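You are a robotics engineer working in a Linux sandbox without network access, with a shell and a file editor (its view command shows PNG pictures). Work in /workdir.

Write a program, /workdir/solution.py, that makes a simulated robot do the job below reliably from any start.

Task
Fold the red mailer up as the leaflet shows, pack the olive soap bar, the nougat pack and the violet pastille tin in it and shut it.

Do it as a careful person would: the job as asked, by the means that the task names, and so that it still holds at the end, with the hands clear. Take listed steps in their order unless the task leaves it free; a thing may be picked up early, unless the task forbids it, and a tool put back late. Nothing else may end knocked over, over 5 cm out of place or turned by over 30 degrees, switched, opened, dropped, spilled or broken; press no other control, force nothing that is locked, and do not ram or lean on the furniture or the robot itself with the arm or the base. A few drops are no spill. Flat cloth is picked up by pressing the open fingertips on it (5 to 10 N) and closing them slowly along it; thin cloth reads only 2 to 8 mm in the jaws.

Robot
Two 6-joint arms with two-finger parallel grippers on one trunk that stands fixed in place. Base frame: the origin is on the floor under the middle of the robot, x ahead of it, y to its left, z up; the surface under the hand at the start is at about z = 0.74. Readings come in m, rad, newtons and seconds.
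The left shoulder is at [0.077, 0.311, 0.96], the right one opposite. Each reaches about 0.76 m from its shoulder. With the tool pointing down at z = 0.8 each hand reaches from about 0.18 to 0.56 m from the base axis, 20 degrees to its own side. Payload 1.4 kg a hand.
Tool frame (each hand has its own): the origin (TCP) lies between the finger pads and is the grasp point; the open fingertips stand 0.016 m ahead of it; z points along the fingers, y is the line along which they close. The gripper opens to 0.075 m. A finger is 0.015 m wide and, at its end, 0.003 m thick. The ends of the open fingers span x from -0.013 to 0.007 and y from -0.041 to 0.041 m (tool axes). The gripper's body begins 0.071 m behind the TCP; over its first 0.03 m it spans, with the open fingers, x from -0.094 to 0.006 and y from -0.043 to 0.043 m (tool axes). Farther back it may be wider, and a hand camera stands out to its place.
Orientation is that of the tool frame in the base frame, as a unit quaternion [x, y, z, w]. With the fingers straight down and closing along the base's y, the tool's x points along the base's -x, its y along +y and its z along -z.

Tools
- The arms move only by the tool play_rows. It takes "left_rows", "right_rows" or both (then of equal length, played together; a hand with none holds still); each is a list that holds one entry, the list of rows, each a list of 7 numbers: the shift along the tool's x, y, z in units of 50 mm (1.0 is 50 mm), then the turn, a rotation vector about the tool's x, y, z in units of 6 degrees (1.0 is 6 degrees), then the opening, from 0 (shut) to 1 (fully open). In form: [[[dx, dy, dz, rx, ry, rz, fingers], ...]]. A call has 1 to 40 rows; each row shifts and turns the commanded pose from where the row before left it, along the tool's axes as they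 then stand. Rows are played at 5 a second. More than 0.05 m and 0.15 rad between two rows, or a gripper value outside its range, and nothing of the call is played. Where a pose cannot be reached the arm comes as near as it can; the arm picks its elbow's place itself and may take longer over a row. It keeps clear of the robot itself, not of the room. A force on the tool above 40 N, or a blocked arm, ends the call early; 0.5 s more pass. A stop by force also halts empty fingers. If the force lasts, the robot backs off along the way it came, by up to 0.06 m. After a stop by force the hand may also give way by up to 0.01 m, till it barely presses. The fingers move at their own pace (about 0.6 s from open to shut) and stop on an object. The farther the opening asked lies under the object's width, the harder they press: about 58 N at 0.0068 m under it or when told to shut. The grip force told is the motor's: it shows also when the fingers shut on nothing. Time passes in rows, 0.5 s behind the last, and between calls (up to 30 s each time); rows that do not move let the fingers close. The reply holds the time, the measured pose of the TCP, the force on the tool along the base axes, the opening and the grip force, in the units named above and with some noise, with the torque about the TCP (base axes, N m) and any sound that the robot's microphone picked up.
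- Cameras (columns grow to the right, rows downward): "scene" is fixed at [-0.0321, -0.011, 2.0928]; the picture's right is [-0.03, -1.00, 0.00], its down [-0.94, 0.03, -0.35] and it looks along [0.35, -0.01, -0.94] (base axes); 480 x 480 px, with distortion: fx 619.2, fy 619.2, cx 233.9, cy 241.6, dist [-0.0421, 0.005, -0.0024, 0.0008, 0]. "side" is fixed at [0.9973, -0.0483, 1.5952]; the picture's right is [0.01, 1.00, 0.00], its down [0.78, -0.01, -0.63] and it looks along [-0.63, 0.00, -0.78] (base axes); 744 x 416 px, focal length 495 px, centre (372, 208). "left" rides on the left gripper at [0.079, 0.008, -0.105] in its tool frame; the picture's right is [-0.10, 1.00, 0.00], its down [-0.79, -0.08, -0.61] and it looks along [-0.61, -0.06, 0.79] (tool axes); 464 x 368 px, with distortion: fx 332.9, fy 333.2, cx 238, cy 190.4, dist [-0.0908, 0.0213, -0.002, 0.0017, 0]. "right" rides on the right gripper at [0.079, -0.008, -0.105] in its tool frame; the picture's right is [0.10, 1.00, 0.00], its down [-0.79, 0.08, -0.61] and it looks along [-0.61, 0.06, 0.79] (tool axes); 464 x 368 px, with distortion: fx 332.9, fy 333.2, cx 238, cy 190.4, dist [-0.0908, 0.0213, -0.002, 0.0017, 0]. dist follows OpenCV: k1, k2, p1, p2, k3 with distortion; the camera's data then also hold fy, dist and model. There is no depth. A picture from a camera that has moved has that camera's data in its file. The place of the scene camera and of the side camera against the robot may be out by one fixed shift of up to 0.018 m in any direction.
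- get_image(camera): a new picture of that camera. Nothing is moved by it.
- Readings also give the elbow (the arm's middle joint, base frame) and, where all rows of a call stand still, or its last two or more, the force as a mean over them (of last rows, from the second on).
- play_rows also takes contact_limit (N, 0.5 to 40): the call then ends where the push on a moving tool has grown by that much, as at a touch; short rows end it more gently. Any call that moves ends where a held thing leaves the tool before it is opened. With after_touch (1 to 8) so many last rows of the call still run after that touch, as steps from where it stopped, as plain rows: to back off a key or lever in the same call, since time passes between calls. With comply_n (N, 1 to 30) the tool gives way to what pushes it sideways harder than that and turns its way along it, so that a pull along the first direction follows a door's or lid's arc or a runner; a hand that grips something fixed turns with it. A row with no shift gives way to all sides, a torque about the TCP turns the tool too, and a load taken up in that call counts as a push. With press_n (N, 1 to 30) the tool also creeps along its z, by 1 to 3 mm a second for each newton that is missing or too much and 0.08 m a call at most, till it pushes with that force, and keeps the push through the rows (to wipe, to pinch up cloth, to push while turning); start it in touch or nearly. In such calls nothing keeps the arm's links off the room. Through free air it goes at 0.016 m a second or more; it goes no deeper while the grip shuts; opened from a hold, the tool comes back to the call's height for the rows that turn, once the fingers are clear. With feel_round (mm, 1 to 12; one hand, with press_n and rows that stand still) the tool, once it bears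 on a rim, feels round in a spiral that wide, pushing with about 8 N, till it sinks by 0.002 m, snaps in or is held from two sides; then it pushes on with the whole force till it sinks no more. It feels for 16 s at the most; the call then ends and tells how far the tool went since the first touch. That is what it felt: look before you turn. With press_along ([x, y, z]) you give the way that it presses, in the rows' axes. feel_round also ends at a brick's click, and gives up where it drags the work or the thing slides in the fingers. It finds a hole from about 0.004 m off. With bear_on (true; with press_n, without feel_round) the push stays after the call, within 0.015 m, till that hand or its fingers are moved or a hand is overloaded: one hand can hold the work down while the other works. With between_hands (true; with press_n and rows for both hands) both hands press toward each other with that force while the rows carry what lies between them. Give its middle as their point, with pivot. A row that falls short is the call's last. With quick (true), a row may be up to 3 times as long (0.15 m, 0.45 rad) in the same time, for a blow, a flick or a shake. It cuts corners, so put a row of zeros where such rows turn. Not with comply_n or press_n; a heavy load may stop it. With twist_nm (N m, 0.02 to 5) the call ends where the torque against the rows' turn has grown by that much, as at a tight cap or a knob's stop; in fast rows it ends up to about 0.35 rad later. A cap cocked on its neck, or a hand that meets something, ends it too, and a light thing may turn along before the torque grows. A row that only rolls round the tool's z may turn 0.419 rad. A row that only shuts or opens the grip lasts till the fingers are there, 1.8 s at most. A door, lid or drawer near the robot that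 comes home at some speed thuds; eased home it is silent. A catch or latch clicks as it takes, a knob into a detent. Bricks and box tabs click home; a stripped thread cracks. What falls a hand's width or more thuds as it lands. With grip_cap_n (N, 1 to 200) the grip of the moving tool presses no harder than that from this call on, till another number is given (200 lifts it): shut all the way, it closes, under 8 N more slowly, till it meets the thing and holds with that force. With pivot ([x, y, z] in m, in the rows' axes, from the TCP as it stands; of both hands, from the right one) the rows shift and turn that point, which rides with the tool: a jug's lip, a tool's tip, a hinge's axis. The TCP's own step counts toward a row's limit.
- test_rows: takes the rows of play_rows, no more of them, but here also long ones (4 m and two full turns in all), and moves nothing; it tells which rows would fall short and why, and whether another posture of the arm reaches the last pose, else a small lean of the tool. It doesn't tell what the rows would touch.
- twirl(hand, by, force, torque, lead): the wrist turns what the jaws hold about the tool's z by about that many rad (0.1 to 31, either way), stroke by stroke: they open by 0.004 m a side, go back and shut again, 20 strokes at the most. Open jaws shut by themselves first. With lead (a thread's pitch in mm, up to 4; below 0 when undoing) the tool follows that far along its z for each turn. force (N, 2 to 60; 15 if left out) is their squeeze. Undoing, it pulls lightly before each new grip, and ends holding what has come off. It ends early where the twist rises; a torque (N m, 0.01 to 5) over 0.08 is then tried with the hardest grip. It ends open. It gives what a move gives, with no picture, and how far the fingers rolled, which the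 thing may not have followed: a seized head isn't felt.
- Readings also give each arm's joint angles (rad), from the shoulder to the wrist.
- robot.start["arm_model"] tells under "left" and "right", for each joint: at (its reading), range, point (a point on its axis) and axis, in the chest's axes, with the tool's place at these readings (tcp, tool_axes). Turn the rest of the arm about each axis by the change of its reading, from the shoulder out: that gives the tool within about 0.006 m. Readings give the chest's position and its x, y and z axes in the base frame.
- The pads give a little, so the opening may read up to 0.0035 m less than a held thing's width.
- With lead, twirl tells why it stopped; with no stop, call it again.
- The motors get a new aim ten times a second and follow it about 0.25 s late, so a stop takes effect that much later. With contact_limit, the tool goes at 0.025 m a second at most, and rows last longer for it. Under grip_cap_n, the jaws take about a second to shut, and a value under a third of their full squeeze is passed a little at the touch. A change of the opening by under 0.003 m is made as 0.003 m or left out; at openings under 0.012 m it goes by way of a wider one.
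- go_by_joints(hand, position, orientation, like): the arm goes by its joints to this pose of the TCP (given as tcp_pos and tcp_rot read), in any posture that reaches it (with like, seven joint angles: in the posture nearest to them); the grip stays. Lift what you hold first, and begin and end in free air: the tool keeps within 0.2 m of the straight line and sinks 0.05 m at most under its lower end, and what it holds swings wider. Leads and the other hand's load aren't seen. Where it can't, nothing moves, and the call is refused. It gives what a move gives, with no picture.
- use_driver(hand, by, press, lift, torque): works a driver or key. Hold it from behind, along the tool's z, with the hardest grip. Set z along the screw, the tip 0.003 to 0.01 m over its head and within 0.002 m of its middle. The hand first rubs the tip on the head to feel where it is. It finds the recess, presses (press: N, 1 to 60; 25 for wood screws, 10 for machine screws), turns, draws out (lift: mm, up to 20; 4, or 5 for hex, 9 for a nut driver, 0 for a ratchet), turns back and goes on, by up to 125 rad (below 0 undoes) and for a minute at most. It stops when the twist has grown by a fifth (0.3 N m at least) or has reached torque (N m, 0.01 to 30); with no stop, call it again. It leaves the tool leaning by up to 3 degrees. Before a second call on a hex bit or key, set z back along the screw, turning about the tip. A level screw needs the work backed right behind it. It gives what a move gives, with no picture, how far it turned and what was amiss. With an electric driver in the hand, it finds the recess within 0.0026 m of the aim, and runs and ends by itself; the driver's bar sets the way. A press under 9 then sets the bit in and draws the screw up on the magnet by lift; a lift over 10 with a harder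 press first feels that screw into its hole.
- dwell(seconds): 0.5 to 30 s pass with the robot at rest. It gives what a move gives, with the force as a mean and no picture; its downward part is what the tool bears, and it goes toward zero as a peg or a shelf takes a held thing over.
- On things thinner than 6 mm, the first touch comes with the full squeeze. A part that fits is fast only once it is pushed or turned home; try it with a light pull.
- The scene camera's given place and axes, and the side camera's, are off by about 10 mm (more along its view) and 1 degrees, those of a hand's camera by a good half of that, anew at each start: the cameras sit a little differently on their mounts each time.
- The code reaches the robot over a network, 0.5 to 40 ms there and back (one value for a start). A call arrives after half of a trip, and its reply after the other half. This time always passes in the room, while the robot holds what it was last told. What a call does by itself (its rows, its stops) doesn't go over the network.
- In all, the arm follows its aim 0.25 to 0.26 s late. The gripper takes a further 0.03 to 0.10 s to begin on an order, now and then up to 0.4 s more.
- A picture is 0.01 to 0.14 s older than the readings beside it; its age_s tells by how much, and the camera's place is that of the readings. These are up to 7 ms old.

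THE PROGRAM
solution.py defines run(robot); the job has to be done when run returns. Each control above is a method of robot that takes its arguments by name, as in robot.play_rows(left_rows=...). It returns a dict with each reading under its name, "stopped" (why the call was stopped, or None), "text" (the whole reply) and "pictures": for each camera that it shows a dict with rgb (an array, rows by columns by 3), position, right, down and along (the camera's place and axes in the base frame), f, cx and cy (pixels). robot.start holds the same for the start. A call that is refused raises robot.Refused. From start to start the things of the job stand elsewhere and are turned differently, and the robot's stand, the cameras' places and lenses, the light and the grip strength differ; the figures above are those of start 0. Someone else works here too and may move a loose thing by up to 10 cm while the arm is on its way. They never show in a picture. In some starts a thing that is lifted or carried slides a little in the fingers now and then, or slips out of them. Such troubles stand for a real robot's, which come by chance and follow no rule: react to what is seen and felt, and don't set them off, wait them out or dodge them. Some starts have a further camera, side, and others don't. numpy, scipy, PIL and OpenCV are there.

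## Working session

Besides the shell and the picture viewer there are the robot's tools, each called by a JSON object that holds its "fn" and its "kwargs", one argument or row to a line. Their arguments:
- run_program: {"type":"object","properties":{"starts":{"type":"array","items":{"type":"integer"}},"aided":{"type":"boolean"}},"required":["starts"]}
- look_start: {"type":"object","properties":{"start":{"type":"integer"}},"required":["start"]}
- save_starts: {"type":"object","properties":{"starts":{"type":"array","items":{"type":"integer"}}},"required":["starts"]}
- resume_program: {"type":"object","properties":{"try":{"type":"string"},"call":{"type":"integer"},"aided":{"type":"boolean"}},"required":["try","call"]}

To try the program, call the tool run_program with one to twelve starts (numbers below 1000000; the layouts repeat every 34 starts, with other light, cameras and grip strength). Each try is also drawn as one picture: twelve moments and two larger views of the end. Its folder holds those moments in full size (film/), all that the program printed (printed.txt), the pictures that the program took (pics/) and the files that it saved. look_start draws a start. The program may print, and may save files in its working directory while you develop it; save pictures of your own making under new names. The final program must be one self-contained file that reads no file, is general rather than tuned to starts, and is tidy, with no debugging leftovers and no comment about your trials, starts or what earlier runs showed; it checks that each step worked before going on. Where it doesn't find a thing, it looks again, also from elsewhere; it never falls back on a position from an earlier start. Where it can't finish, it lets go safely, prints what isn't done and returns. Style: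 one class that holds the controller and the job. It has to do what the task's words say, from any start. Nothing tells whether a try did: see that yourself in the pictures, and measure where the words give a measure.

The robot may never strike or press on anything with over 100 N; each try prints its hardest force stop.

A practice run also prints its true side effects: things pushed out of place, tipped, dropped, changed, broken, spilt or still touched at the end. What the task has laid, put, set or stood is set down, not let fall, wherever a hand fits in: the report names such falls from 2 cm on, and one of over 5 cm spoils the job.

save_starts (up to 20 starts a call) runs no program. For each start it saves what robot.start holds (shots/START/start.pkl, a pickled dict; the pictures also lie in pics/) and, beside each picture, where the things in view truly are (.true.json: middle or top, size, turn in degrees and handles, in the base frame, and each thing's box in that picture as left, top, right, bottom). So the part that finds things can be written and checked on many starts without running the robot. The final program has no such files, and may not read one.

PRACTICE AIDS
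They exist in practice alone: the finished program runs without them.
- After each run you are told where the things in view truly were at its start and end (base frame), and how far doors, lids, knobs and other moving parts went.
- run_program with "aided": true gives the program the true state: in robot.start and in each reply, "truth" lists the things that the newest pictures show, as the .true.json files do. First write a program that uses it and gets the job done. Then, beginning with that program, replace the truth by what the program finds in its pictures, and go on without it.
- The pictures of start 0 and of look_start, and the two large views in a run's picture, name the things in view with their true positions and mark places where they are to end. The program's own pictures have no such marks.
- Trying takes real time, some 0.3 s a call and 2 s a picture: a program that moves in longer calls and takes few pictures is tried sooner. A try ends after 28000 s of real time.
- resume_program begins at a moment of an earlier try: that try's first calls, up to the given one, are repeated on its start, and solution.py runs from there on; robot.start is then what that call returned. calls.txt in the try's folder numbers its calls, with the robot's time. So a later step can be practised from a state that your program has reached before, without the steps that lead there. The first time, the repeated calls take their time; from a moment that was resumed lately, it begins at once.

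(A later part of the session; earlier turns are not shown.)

{"fn": "run_program", "kwargs": {
  "starts": [6,2,14,18],
  "aided": true
}}

```text
start 6: the program ran to its end; ended at 120 s after 99 calls; force stops 1, the hardest at 90 N; side effects: none; picture: runs/067_start6/film.png
truly, at the start (base frame, m): red mailer middle [0.417, -0.08, 0.741], turned -90.0 degrees; olive soap bar middle [0.566, 0.16, 0.748], turned -23.0 degrees; red mailer inside top [0.421, -0.08, 0.743], turned -90.0 degrees; nougat pack middle [0.536, -0.344, 0.748], turned -64.0 degrees; violet pastille tin middle [0.382, 0.238, 0.748], turned -32.0 degrees; red mailer right front ear middle [0.333, -0.194, 0.741], turned to -0.0 degrees (shut 90.0, open 0.0); red mailer front wall middle [0.332, -0.08, 0.741], turned to 0.0 degrees (shut 90.0, open 0.0); red mailer left front ear middle [0.333, 0.034, 0.741], turned to -0.0 degrees (shut 90.0, open 0.0); red mailer right outer wall middle [0.417, -0.205, 0.741], turned to -0.0 degrees (shut 90.0, open 0.0); red mailer right wall top middle [0.417, -0.24, 0.741], turned to 0.0 degrees (shut 90.0, open 0.0); red mailer left wall top middle [0.417, 0.08, 0.741], turned to 0.0 degrees (shut 90.0, open 0.0); red mailer left inner wall middle [0.417, 0.114, 0.741], turned to 0.0 degrees (shut 90.0, open 0.0); red mailer left outer wall middle [0.417, 0.045, 0.741], turned to -0.0 degrees (shut 90.0, open 0.0); red mailer right inner wall middle [0.417, -0.274, 0.741], turned to 0.0 degrees (shut 90.0, open 0.0); red mailer right back ear middle [0.501, -0.194, 0.741], turned to 0.0 degrees (shut 90.0, open 0.0); red mailer back wall middle [0.503, -0.08, 0.741], turned to -0.0 degrees (shut 90.0, open 0.0)
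truly, at the end (base frame, m): red mailer middle [0.417, -0.08, 0.741], turned -90.0 degrees; olive soap bar middle [0.566, 0.16, 0.748], turned -23.0 degrees; red mailer inside top [0.421, -0.08, 0.743], turned -90.0 degrees; nougat pack middle [0.536, -0.344, 0.748], turned -64.0 degrees; violet pastille tin middle [0.382, 0.238, 0.748], turned -32.0 degrees; small tower leg middle [0.299, -0.414, 0.766], turned -90.0 degrees; small tower leg middle [0.305, -0.483, 0.766], turned 90.0 degrees; tower arch middle [0.368, -0.435, 0.762], turned -90.0 degrees; small tower leg middle [0.299, -0.546, 0.766], turned 0.0 degrees; tower arch middle [0.368, -0.52, 0.762], turned -90.0 degrees; tower arch middle [0.42, -0.435, 0.762], turned -90.0 degrees; small tower leg middle [0.299, -0.603, 0.766], turned -90.0 degrees; tower arch middle [0.42, -0.52, 0.762], turned -90.0 degrees; large tower leg middle [0.497, -0.431, 0.773], turned 180.0 degrees; narrow tower shaft middle [0.34, -0.66, 0.761], turned -90.0 degrees; large tower leg middle [0.487, -0.517, 0.773], turned -90.0 degrees
truly, parts that move: red mailer right front ear turns from 90 (shut) to 0 (open) degrees: -0 at the start, -0 to -0 on the way, -0 at the end; red mailer front wall turns from 90 (shut) to 0 (open) degrees: 0 at the start, 0 to 0 on the way, 0 at the end; red mailer left front ear turns from 90 (shut) to 0 (open) degrees: -0 at the start, -0 to -0 on the way, -0 at the end; red mailer right outer wall turns from 90 (shut) to 0 (open) degrees: -0 at the start, -0 to -0 on the way, -0 at the end; red mailer right wall top turns from 90 (shut) to 0 (open) degrees: 0 at the start, 0 to 0 on the way, 0 at the end; red mailer left wall top turns from 90 (shut) to 0 (open) degrees: 0 at the start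, 0 to 0 on the way, 0 at the end; red mailer left inner wall turns from 90 (shut) to 0 (open) degrees: 0 at the start, 0 to 0 on the way, 0 at the end; red mailer left outer wall turns from 90 (shut) to 0 (open) degrees: -0 at the start, -0 to -0 on the way, -0 at the end
While moving the soap bar aside: the left hand does not get to its place
While finding the soap bar: stopped in row 23 (left hand): the arm was blocked; the commanded pose is now the measured one
While moving the soap bar aside: the soap bar is no longer where it was
While moving the soap bar aside: out of reach, approached as far as the arm can: row 1 (row 1: joint 3, 4 at its end (1 is at the shoulder); short by 0.019 m and 0.052 rad)

start 2: the program ran to its end; ended at 691 s after 360 calls; force stops 0; side effects: none; picture: runs/067_start2/film.png
truly, at the start (base frame, m): red mailer middle [0.31, -0.009, 0.741], turned -108.0 degrees; olive soap bar middle [0.616, 0.095, 0.748], turned 0.0 degrees; red mailer inside top [0.313, -0.01, 0.743], turned -108.0 degrees; nougat pack middle [0.494, -0.346, 0.748], turned 44.0 degrees; violet pastille tin middle [0.473, 0.099, 0.748], turned -156.0 degrees; red mailer right outer wall middle [0.271, -0.128, 0.741], turned to -0.0 degrees (shut 90.0, open 0.0); red mailer right back ear middle [0.354, -0.143, 0.741], turned to 0.0 degrees (shut 90.0, open 0.0); red mailer right wall top middle [0.26, -0.161, 0.741], turned to 0.0 degrees (shut 90.0, open 0.0); red mailer right inner wall middle [0.25, -0.193, 0.741], turned to 0.0 degrees (shut 90.0, open 0.0); red mailer right front ear middle [0.194, -0.091, 0.741], turned to -0.0 degrees (shut 90.0, open 0.0); red mailer back wall middle [0.391, -0.035, 0.741], turned to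 -0.0 degrees (shut 90.0, open 0.0); red mailer right lid wing middle [0.438, -0.161, 0.741], turned to 0.0 degrees (shut 90.0, open 0.0); red mailer front wall middle [0.229, 0.018, 0.741], turned to 0.0 degrees (shut 90.0, open 0.0); red mailer lid middle [0.471, -0.061, 0.741], turned to -0.0 degrees (shut 90.0, open 0.0); red mailer left back ear middle [0.425, 0.073, 0.741], turned to 0.0 degrees (shut 90.0, open 0.0); red mailer tuck flap middle [0.547, -0.086, 0.741], turned to -0.0 degrees (shut 90.0, open 0.0)
truly, at the end (base frame, m): red mailer middle [0.484, -0.01, 0.796], turned -81.0 degrees; olive soap bar middle [0.593, 0.186, 0.748], turned 68.0 degrees; red mailer inside top [0.483, -0.01, 0.8], turned -81.0 degrees; nougat pack middle [0.484, -0.356, 0.748], turned 109.0 degrees; violet pastille tin middle [0.267, 0.205, 0.749], turned 159.0 degrees; red mailer tuck flap middle [0.338, -0.034, 0.767], turned to 1.3 degrees (shut 90.0, open 0.0); red mailer lid middle [0.395, -0.024, 0.823], turned to 52.3 degrees (shut 90.0, open 0.0); red mailer right lid wing middle [0.412, -0.128, 0.824], turned to 0.1 degrees (shut 90.0, open 0.0); red mailer front wall middle [0.443, -0.017, 0.743], turned to 78.5 degrees (shut 90.0, open 0.0); red mailer back wall middle [0.463, -0.013, 0.854], turned to 92.0 degrees (shut 90.0, open 0.0); red mailer right back ear middle [0.477, -0.107, 0.832], turned to 77.8 degrees (shut 90.0, open 0.0); red mailer left lid wing middle [0.377, 0.079, 0.822], turned to -1.3 degrees (shut 90.0, open 0.0); red mailer right front ear middle [0.463, -0.129, 0.743], turned to -2.7 degrees (shut 90.0, open 0.0); red mailer left front ear middle [0.428, 0.076, 0.765], turned to 79.5 degrees (shut 90.0, open 0.0); red mailer right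 outer wall middle [0.504, -0.133, 0.797], turned to 0.3 degrees (shut 90.0, open 0.0); red mailer left back ear middle [0.446, 0.079, 0.83], turned to 81.6 degrees (shut 90.0, open 0.0)
truly, parts that move: red mailer right outer wall turns from 90 (shut) to 0 (open) degrees: -0 at the start, -0 to 0.7 on the way, 0.3 at the end; red mailer right back ear turns from 90 (shut) to 0 (open) degrees: 0 at the start, -18.9 to 132.2 on the way, 77.8 at the end; red mailer right wall top turns from 90 (shut) to 0 (open) degrees: 0 at the start, 0 to 0 on the way, -0 at the end; red mailer right inner wall turns from 90 (shut) to 0 (open) degrees: 0 at the start, 0 to 0 on the way, 0 at the end; red mailer right front ear turns from 90 (shut) to 0 (open) degrees: -0 at the start, -18.4 to -0 on the way, -2.7 at the end; red mailer back wall turns from 90 (shut) to 0 (open) degrees: -0 at the start, -0 to 144.6 on the way, 92 at the end; red mailer right lid wing turns from 90 (shut) to 0 (open) degrees: 0 at the start, 0 to 0.1 on the way, 0.1 at the end; red mailer front wall turns from 90 (shut) to 0 (open) degrees: 0 at the start, -0.7 to 144.7 on the way, 78.5 at the end
While folding the left ears: the left hand does not get to its place
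While folding the right ears: stopped in row 13 (right hand): the arm was blocked; the commanded pose is now the measured one
While folding the right ears: the right hand does not get to its place
While folding the right ears: the front wall is not in the jaws

start 14: the program ran to its end; ended at 439 s after 251 calls; force stops 0; side effects: none; picture: runs/067_start14/film.png
truly, at the start (base frame, m): red mailer middle [0.531, -0.176, 0.741], turned 76.0 degrees; olive soap bar middle [0.439, 0.082, 0.748], turned 155.0 degrees; red mailer inside top [0.527, -0.175, 0.743], turned 76.0 degrees; nougat pack middle [0.414, -0.389, 0.748], turned 52.0 degrees; violet pastille tin middle [0.537, 0.171, 0.748], turned 47.0 degrees; red mailer left lid wing middle [0.341, -0.238, 0.741], turned to 0.0 degrees (shut 90.0, open 0.0); red mailer lid middle [0.366, -0.136, 0.741], turned to -0.0 degrees (shut 90.0, open 0.0); red mailer left back ear middle [0.423, -0.267, 0.741], turned to 0.0 degrees (shut 90.0, open 0.0); red mailer tuck flap middle [0.288, -0.117, 0.741], turned to -0.0 degrees (shut 90.0, open 0.0); red mailer back wall middle [0.448, -0.156, 0.741], turned to -0.0 degrees (shut 90.0, open 0.0); red mailer left outer wall middle [0.502, -0.298, 0.741], turned to -0.0 degrees (shut 90.0, open 0.0); red mailer right lid wing middle [0.391, -0.034, 0.741], turned to 0.0 degrees (shut 90.0, open 0.0); red mailer left wall top middle [0.493, -0.331, 0.741], turned to 0.0 degrees (shut 90.0, open 0.0); red mailer left inner wall middle [0.485, -0.365, 0.741], turned to 0.0 degrees (shut 90.0, open 0.0); red mailer right back ear middle [0.476, -0.046, 0.741], turned to 0.0 degrees (shut 90.0, open 0.0); small tower leg middle [0.349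, -0.464, 0.766], turned -90.0 degrees
truly, at the end (base frame, m): red mailer middle [0.448, -0.058, 0.779], turned 12.0 degrees; olive soap bar middle [0.665, -0.39, 0.748], turned 90.0 degrees; red mailer inside top [0.447, -0.054, 0.777], turned 12.0 degrees; nougat pack middle [0.355, -0.388, 0.748], turned 90.0 degrees; violet pastille tin middle [0.604, 0.211, 0.749], turned 37.0 degrees; small tower leg middle [0.349, -0.464, 0.766], turned -90.0 degrees; small tower leg middle [0.355, -0.533, 0.766], turned 90.0 degrees; tower arch middle [0.418, -0.485, 0.762], turned -90.0 degrees; small tower leg middle [0.349, -0.596, 0.766], turned 0.0 degrees; tower arch middle [0.418, -0.57, 0.762], turned -90.0 degrees; tower arch middle [0.47, -0.485, 0.762], turned -90.0 degrees; small tower leg middle [0.349, -0.653, 0.766], turned -90.0 degrees; tower arch middle [0.47, -0.57, 0.762], turned -90.0 degrees; red mailer left front ear middle [0.344, -0.116, 0.845], turned to -0.3 degrees (shut 90.0, open 0.0); large tower leg middle [0.547, -0.481, 0.773], turned 180.0 degrees; narrow tower shaft middle [0.39, -0.71, 0.761], turned -90.0 degrees
truly, parts that move: red mailer left lid wing turns from 90 (shut) to 0 (open) degrees: 0 at the start, 0 to 0.1 on the way, 0.1 at the end; red mailer lid turns from 90 (shut) to 0 (open) degrees: -0 at the start, -0.3 to 0.5 on the way, 0.5 at the end; red mailer left back ear turns from 90 (shut) to 0 (open) degrees: 0 at the start, 0 to 0.1 on the way, 0.1 at the end; red mailer tuck flap turns from 90 (shut) to 0 (open) degrees: -0 at the start, -0 to 0.1 on the way, 0.1 at the end; red mailer back wall turns from 90 (shut) to 0 (open) degrees: -0 at the start, -0 to 95.6 on the way, 42.5 at the end; red mailer left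 outer wall turns from 90 (shut) to 0 (open) degrees: -0 at the start, -0.6 to 0.8 on the way, 0.3 at the end; red mailer right lid wing turns from 90 (shut) to 0 (open) degrees: 0 at the start, -0.1 to 0.1 on the way, 0.1 at the end; red mailer left wall top turns from 90 (shut) to 0 (open) degrees: 0 at the start, -0.7 to 0.1 on the way, -0.7 at the end
While raising the front wall: out of reach, approached as far as the arm can: row 1 (row 1: joint 6 at its end (1 is at the shoulder); short by 0.003 m and 0.14 rad)
Not done: turning the blank, and all that comes after it.

start 18: the program ran to its end; ended at 258 s after 143 calls; force stops 0; side effects: none; picture: runs/067_start18/film.png
truly, at the start (base frame, m): red mailer middle [0.465, 0.078, 0.741], turned -95.0 degrees; olive soap bar middle [0.739, 0.255, 0.748], turned -54.0 degrees; red mailer inside top [0.469, 0.078, 0.743], turned -95.0 degrees; nougat pack middle [0.687, -0.244, 0.748], turned -126.0 degrees; violet pastille tin middle [0.607, 0.303, 0.748], turned 111.0 degrees; red mailer right front ear middle [0.371, -0.027, 0.741], turned to -0.0 degrees (shut 90.0, open 0.0); red mailer left front ear middle [0.392, 0.199, 0.741], turned to -0.0 degrees (shut 90.0, open 0.0); red mailer left inner wall middle [0.483, 0.272, 0.741], turned to 0.0 degrees (shut 90.0, open 0.0); red mailer left wall top middle [0.48, 0.238, 0.741], turned to 0.0 degrees (shut 90.0, open 0.0); red mailer right inner wall middle [0.448, -0.115, 0.741], turned to 0.0 degrees (shut 90.0, open 0.0); red mailer right wall top middle [0.451, -0.081, 0.741], turned to 0.0 degrees (shut 90.0, open 0.0); red mailer left outer wall middle [0.477, 0.203, 0.741], turned to -0.0 degrees (shut 90.0, open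 0.0); red mailer right outer wall middle [0.454, -0.046, 0.741], turned to -0.0 degrees (shut 90.0, open 0.0); red mailer front wall middle [0.38, 0.086, 0.741], turned to -0.0 degrees (shut 90.0, open 0.0); red mailer left back ear middle [0.559, 0.184, 0.741], turned to 0.0 degrees (shut 90.0, open 0.0); red mailer right back ear middle [0.539, -0.043, 0.741], turned to 0.0 degrees (shut 90.0, open 0.0)
truly, at the end (base frame, m): red mailer middle [0.449, 0.088, 0.741], turned -165.0 degrees; olive soap bar middle [0.739, 0.255, 0.748], turned -54.0 degrees; red mailer inside top [0.45, 0.084, 0.743], turned -165.0 degrees; nougat pack middle [0.687, -0.244, 0.748], turned -126.0 degrees; violet pastille tin middle [0.607, 0.303, 0.748], turned 111.0 degrees; red mailer right front ear middle [0.324, 0.118, 0.771], turned to -9.4 degrees (shut 90.0, open 0.0); red mailer front wall middle [0.435, 0.142, 0.773], turned to 86.0 degrees (shut 90.0, open 0.0); red mailer right outer wall middle [0.328, 0.057, 0.741], turned to -1.6 degrees (shut 90.0, open 0.0); red mailer right wall top middle [0.294, 0.048, 0.74], turned to -0.0 degrees (shut 90.0, open 0.0); red mailer right back ear middle [0.358, -0.014, 0.763], turned to 0.1 degrees (shut 90.0, open 0.0); red mailer back wall middle [0.468, 0.014, 0.764], turned to 45.0 degrees (shut 90.0, open 0.0); red mailer right inner wall middle [0.261, 0.039, 0.739], turned to -0.0 degrees (shut 90.0, open 0.0); red mailer right lid wing middle [0.381, -0.07, 0.823], turned to 0.1 degrees (shut 90.0, open 0.0); red mailer lid middle [0.483, -0.044, 0.823], turned to -0.1 degrees (shut 90.0, open 0.0); red mailer left front ear middle [0.544, 0.174, 0.771], turned to -9.4 degrees (shut 90.0, open 0.0); red mailer left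 outer wall middle [0.57, 0.119, 0.742], turned to 0.2 degrees (shut 90.0, open 0.0)
truly, parts that move: red mailer right front ear turns from 90 (shut) to 0 (open) degrees: -0 at the start, -22.2 to -0 on the way, -9.4 at the end; red mailer left front ear turns from 90 (shut) to 0 (open) degrees: -0 at the start, -22.2 to -0 on the way, -9.4 at the end; red mailer left inner wall turns from 90 (shut) to 0 (open) degrees: 0 at the start, 0 to 0 on the way, -0 at the end; red mailer left wall top turns from 90 (shut) to 0 (open) degrees: 0 at the start, 0 to 0 on the way, 0 at the end; red mailer right inner wall turns from 90 (shut) to 0 (open) degrees: 0 at the start, 0 to 0 on the way, -0 at the end; red mailer right wall top turns from 90 (shut) to 0 (open) degrees: 0 at the start, 0 to 0 on the way, -0 at the end; red mailer left outer wall turns from 90 (shut) to 0 (open) degrees: -0 at the start, -0 to 1.1 on the way, 0.2 at the end; red mailer right outer wall turns from 90 (shut) to 0 (open) degrees: -0 at the start, -2.1 to 0.4 on the way, -1.6 at the end
While raising the back wall: the right hand does not get to its place
While raising the back wall: the right hand does not get to its place
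While raising the back wall: the right hand does not get to its place
While raising the back wall: the right hand does not get to its place
```

```bash
cd /workdir; dev/lg . . 'moving|raising back' | cut -c1-420
```

```text
== 067_start14
#36 5 moving soap bar aside | o soap r e(-4 1 0)
#55 6 moving pastille tin aside
#76 7 moving nougat pack aside
#96 8 turning blank | ~ UNREACH left [.5312 .0077 .8206] -.01641 [.5073 1.249 .4238 1.16 1.498 .2113] | ~ UNREACH left [.5005 -.0776 .755] -.05999 [.6532 1.402 .3802 1.002 1.49 .3087] | ~ UNREACH left [.5005 -.0776 .755] -.05999 [.6532 1.402 .3802 1.002 1.49 .3087] | ~ UNREACH left [.5005 -.0776 .749] -.0346 [.6533 1.401 .4056 .9776 1.49 .3089] | = B(497 -121 -153) d(-3 -14 -9)
#111 9 turning blank | = B(455 -55 -110) d(9 1 -14)
#125 10 turning blank | = B(434 -35 -87) d(24 1 -25)
#136 11 turning blank | = B(420 -33 -76) d(10 3 -14)
#147 12 turning blank | = B(413 -33 -71) d(3 3 -9)
#158 13 turning blank | = B(406 -34 -70) d(-4 2 -8)
#169 14 raising front wall | ~ UNREACH left [.4248 -.0715 .7785] -.0726 [.6256 1.381 .3676 1.484 .8826 -1.641] | ~ STOP [('left', 'row 5: joint 6 at its end (1 is at the shoulder')] | ~ UNREACH left [.3613 -.0314 .7785] -1.064 [.8183 1.478 .2397 2.107 1.589 3.123] | ~ STOP [('left', 'row 1: joint 6 at its end (1 is at the shoulder')] | ~ UNREACH left [.3608 -.0279 .7785] -1.014 [.8246 1.477 .2397 2.104 1.628 3.073] |
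#188 !! While raising the front wall: out of reach, approached as far as the arm can: row 1 (row 1: joint 6 at its end (1 is at the shoulder); short by .003 m and .14 rad) | ~ UNREACH left [.4397 -.1007 .7734] -.1292 [.827 1.388 .311 1.449 1.44 -2.039] | ~ UNREACH left [.4409 -.0994 .79] -.2207 [.8233 1.392 .2385 1.518 1.44 -2.043] | ~ STOP [('left', 'row 4: joint 4, 6 at its end (1 is at the shoulder')] | ~ UNREACH 
#203 18 turning blank | = B(350 118 -37) d(-64 134 33) e(-37 118 -127) tilt39 flap=-0/45 LW=0/-12
#216 19 moving pastille tin aside
#237 20 turning blank | = B(391 60 -27) d(-19 96 35) e(-57 118 -129) tilt43 LFE=-0/72
#249 21 turning blank
#251 !! Not done: turning the blank, and all that comes after it. | clock 438.8 real 487 cpu 38
== 067_start18
#79 8 raising back wall | ~ UNREACH right [.3608 .0827 .8058] -.04576 [.9061 1.289 .3944 1.445 1.701 .6309] | ~ UNREACH right [.3893 .1317 .8194] -.4563 [.9139 1.347 .2319 1.43 1.692 .6702] | ~ UNREACH right [.3893 .1317 .8194] -.4563 [.9139 1.347 .2319 1.43 1.692 .6702] | ~ UNREACH right [.3893 .1317 .8194] -.4563 [.9139 1.347 .2319 1.43 1.692 .6702] | ~ UNREACH right [.3893 .1317 .8194] -.4563 [.9139 1.347 .2319 1.
#84 !! While raising the back wall: the right hand does not get to its place | ~ UNREACH right [.3735 .1112 .8115] -.1421 [.913 1.319 .298 1.396 1.688 .67] | ~ UNREACH right [.3706 .1113 .828] -.2198 [.9174 1.32 .2319 1.462 1.688 .6744] | ~ UNREACH right [.3443 .0855 .89] -.1351 [.92 1.159 .3051 1.609 1.675 .7072] | = B(447 88 -75) 
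#98 12 raising back wall | ~ UNREACH right [.3667 .0776 .8071] -.05504 [.8961 1.291 .3851 1.462 1.731 .7048] | ~ UNREACH right [.3888 .1312 .8194] -.4632 [.9165 1.347 .2319 1.435 1.699 .669] | ~ UNREACH right [.3888 .1312 .8194] -.4632 [.9165 1.347 .2319 1.435 1.699 .669] | ~ UNREACH right [.3888 .1312 .8194] -.4632 [.9165 1.347 .2319 1.435 1.699 .669] | ~ UNREACH right [.3888 .1312 .8194] -.4632 [.9165 1.347 .2319 1
#103 !! While raising the back wall: the right hand does not get to its place | ~ UNREACH right [.3729 .1105 .8152] -.1711 [.916 1.326 .269 1.419 1.696 .67] | ~ UNREACH right [.3699 .1108 .8316] -.2231 [.9206 1.313 .2319 1.47 1.696 .6746] | ~ UNREACH right [.3422 .0897 .8927] -.1054 [.9393 1.138 .3348 1.579 1.689 .6414] | = B(447 88 -75) 
#117 16 raising back wall | ~ UNREACH right [.3636 .0798 .8052] -.06681 [.9118 1.302 .3734 1.463 1.746 .6713] | ~ UNREACH right [.3887 .1311 .8194] -.465 [.9172 1.347 .2319 1.436 1.7 .6695] | ~ UNREACH right [.3887 .1311 .8194] -.465 [.9172 1.347 .2319 1.436 1.7 .6695] | ~ UNREACH right [.3887 .1311 .8194] -.465 [.9172 1.347 .2319 1.436 1.7 .6695] | ~ UNREACH right [.3887 .1311 .8194] -.465 [.9172 1.347 .2319 1.436 1
#122 !! While raising the back wall: the right hand does not get to its place | ~ UNREACH right [.378 .1159 .8244] -.1501 [.916 1.297 .29 1.389 1.7 .667] | ~ UNREACH right [.3745 .1157 .8407] -.2187 [.9207 1.294 .2319 1.451 1.701 .6718] | ~ UNREACH right [.3484 .0883 .9017] -.1326 [.9339 1.132 .3075 1.588 1.706 .6342] | ~ STOP [('right', 'row 1: joint 4 at its end (1 is at the shoulder')] | ~ UNREACH right [.3471 .08
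#136 20 raising back wall | ~ UNREACH right [.3625 .0773 .8078] -.05125 [.895 1.289 .3889 1.461 1.694 .6148] | ~ UNREACH right [.3887 .1312 .8194] -.4623 [.9166 1.347 .2319 1.435 1.699 .6692] | ~ UNREACH right [.3887 .1312 .8194] -.4623 [.9166 1.347 .2319 1.435 1.699 .6692] | ~ UNREACH right [.3887 .1312 .8194] -.4623 [.9166 1.347 .2319 1.435 1.699 .6692] | ~ UNREACH right [.3887 .1312 .8194] -.4623 [.9166 1.347 .231
#141 !! While raising the back wall: the right hand does not get to its place | ABORT mishaps | clock 257.5 real 292 cpu 33
== 067_start2
#36 5 moving soap bar aside | o soap l e(-5 5 4)
#60 6 moving pastille tin aside
#84 7 moving nougat pack aside
#105 8 turning blank | = B(374 -34 -47) d(-36 2 15)
#117 9 turning blank | = B(390 -37 -54) d(-20 -1 8)
#129 10 turning blank | = B(399 -38 -57) d(-11 -2 5)
#140 11 raising front wall | = B(415 -23 -75) d(5 -8 -0) front=?/84 back=?/39
#163 12 raising back wall | = B(406 -46 -30) | = B(405 -46 -30) back=?/85
#185 13 folding left ears | = B(414 -79 -0) front=89 back=79 LFE=-6/-2 LBE=-7/-1 RFE=-6/-2 RBE=-7/-1 | ~ STOP [('left', "row 15: the arm would meet the robot's body; short by .016 m and .07 rad")] | ~ STOP [('left', "row 1: the arm would meet the robot's body; short by .018 m and .07 rad")] | ~ STOP [('left', "row 1: the arm would meet the robot's body; short by .032 m and .122 rad")] | ~ STOP [('left', "row 1: the a
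#206 !! While folding the left ears: the left hand does not get to its place | ~ STOP [('left', "row 1: the arm would meet the robot's body; short by .016 m and .0 rad")] | ~ STOP [('left', "row 1: the arm would meet the robot's body; short by .017 m and .0 rad")] | ~ STOP [('left', "row 1: the arm would meet the robot's body; short by .017 m and .0 rad")] | ~ STOP [('left', "row 1: the arm would meet the robot's bod
#226 17 folding left ears | = B(407 -80 0) back=74 LBE=82/87 | = B(406 -90 -1) d(-1 -10 -1) front=86 LFE=-1
#248 18 folding left ears | = B(409 -81 -0) front=90 | = B(409 -81 -0) front=86 LFE=80 LBE=82/93
#269 19 folding right ears | = B(414 -35 -1) LBE=82/93 | ~ STOP stopped in row 13 (right hand): the arm was blocked; the commanded pose is now the measured one []
#276 !! While folding the right ears: stopped in row 13 (right hand): the arm was blocked; the commanded pose is now the measured one | = B(417 -37 -1) 
#292 23 raising back wall | = B(410 -51 -30) | = B(408 -49 -31) back=?/98
#314 24 folding right ears | = B(413 -52 -1) d(3 -22 -1) front=89 back=77/100 lid=49/12 LBE=82/94 | ~ STOP [('right', "row 27: the arm would meet the robot's body; short by .021 m and .087 rad")] | ~ STOP [('right', "row 1: the arm would meet the robot's body; short by .023 m and .087 rad")] | ~ STOP [('right', "row 1: the arm would meet the robot's body; short by .018 m and .052 rad")] | ~ STOP [('right', "row 1: th
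#334 !! While folding the right ears: the right hand does not get to its place | ~ STOP [('right', "row 1: the arm would meet the robot's body; short by .017 m and .0 rad")] | ~ STOP [('right', "row 1: the arm would meet the robot's body; short by .017 m and .0 rad")] | ~ STOP [('right', "row 1: the arm would meet the robot's body; short by .018 m and .0 rad")] | = B(406 -43 -2) d(-7 8 -1)
#353 28 folding right ears
#358 !! While folding the right ears: the front wall is not in the jaws | ABORT mishaps | clock 690.5 real 948 cpu 52
== 067_start6
#36 5 moving soap bar aside
#45 !! While moving the soap bar aside: the left hand does not get to its place | ~ UNREACH left [.5607 .1391 .8914] -.2167 [.3371 1.183 .2327 1.586 1.835 1.466] | ~ UNREACH left [.5567 .1572 .8991] -.1446 [.3021 1.135 .2956 1.574 1.825 1.386] | ~ STOP stopped in row 3 (left hand): the force on the tool passed its limit at 90 N (the readings are from after the [] | = B(415 -80 -0) 
#53 6 finding soap bar | o soap unseen ss | ~ UNREACH left [.5675 .1548 .7579] -.07631 [.3007 1.387 .3639 1.331 1.812 1.266] | ~ STOP stopped in row 23 (left hand): the arm was blocked; the commanded pose is now the measured one []
#56 !! While finding the soap bar: stopped in row 23 (left hand): the arm was blocked; the commanded pose is now the measured one | ~ STOP [('left', 'row 1: joint 3, 4 at its end (1 is at the shoulder')] | ~ STOP [('left', 'row 1: joint 3, 4 at its end (1 is at the shoulder')] | ~ STOP [('left', 'row 1: joint 3, 4 at its end (1 is at the shoulder')] | ~ STOP [('left', 'row 1: joint 3, 4 at its end (1 is at the should
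#71 10 moving soap bar aside | ~ STOP [('left', 'row 1: joint 3, 4 at its end (1 is at the shoulder')] | ~ STOP [('left', 'row 1: joint 3, 4 at its end (1 is at the shoulder')] | o soap l e(28 -5 -0)
#77 !! While moving the soap bar aside: the soap bar is no longer where it was | ~ UNREACH left [.566 .1125 .8205] -.01258 [.372 1.228 .4276 1.342 1.799 1.353] | ~ UNREACH left [.5641 .1093 .8368] -.2128 [.3788 1.293 .2324 1.474 1.799 1.36] | ~ UNREACH left [.5305 .1155 .8963] -.1304 [.3963 1.133 .3098 1.597 1.812 1.341] | ~ STOP stopped in row 18 (left hand): the arm was blocked; the commanded pose is now the measur
#90 14 moving soap bar aside | ~ STOP [('left', 'row 1: joint 3, 4 at its end (1 is at the shoulder')] | ~ STOP [('left', 'row 1: joint 3, 4 at its end (1 is at the shoulder')] | ~ STOP [('left', 'row 1: joint 3, 4 at its end (1 is at the shoulder')] | ~ STOP [('left', 'row 1: joint 3, 4 at its end (1 is at the shoulder')] | ~ STOP [('left', 'row 1: joint 3, 4 at its end (1 is at the shoulder')]
#97 !! While moving the soap bar aside: out of reach, approached as far as the arm can: row 1 (row 1: joint 3, 4 at its end (1 is at the shoulder); short by .019 m and .052 ra | ABORT mishaps | clock 120 real 130 cpu 30
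```

```bash
cd /workdir; sed -n '/^#38/,/^#47/p' runs/067_start6/trace.txt; grep -E '^#(39|4[0-7]) |left_joint' runs/067_start6/texts.txt | sed -n '/^#39/,/^#48/p' | grep joint | head -9; echo; sed -n '/^#185/,/^#206/p' runs/067_start2/trace.txt | awk '!/ r /||/#19[0-3]/'; sed -n '/^#274/,/^#277/p' runs/067_start2/trace.txt; grep -E '^#(19[0-9]|20[0-6])' runs/067_start2/log.txt | cut -c1-120; echo; sed -n '/^#136/,/^#147/p' runs/067_start14/trace.txt
```

```text
left_joint angles: [0.361, 1.016, 0.0, 0.915, 1.082, 1.834, 1.487]
left_joint angles: [0.319, 1.056, 0.0, 0.932, 1.014, 1.834, 1.445]
left_joint angles: [0.318, 1.07, 0.0, 0.925, 1.011, 1.834, 1.443]
left_joint angles: [0.314, 1.08, 0.0, 0.895, 1.023, 1.834, 1.442]
left_joint angles: [0.314, 1.079, 0.0, 0.935, 1.005, 1.834, 1.442]
left_joint angles: [0.314, 1.072, 0.0, 0.885, 1.037, 1.834, 1.442]
left_joint angles: [0.314, 1.073, 0.0, 0.888, 1.037, 1.834, 1.442]
left_joint angles: [0.337, 1.147, 0.0, 0.38, 1.253, 1.836, 1.466]
left_joint angles: [0.293, 1.433, 0.0, 0.304, 1.337, 1.808, 1.386]

#193 = B(414 -79 -0)  front=89 back=79 LFE=-6/-2 LBE=-7/-1 RFE=-6/-2 RBE=-7/-1
#200 ~ STOP  [('left', "row 15: the arm would meet the robot's body; short by 0.016 m and 0.07 rad")]
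#201 ~ STOP  [('left', "row 1: the arm would meet the robot's body; short by 0.018 m and 0.07 rad")]
#203 ~ STOP  [('left', "row 1: the arm would meet the robot's body; short by 0.032 m and 0.122 rad")]
#204 ~ STOP  [('left', "row 1: the arm would meet the robot's body; short by 0.034 m and 0.14 rad")]
#205 ~ STOP  [('left', "row 1: the arm would meet the robot's body; short by 0.036 m and 0.14 rad")]
#206 ~ STOP  [('left', "row 1: the arm would meet the robot's body; short by 0.035 m and 0.14 rad")]
#206 !! While folding the left ears: the left hand does not get to its place
```

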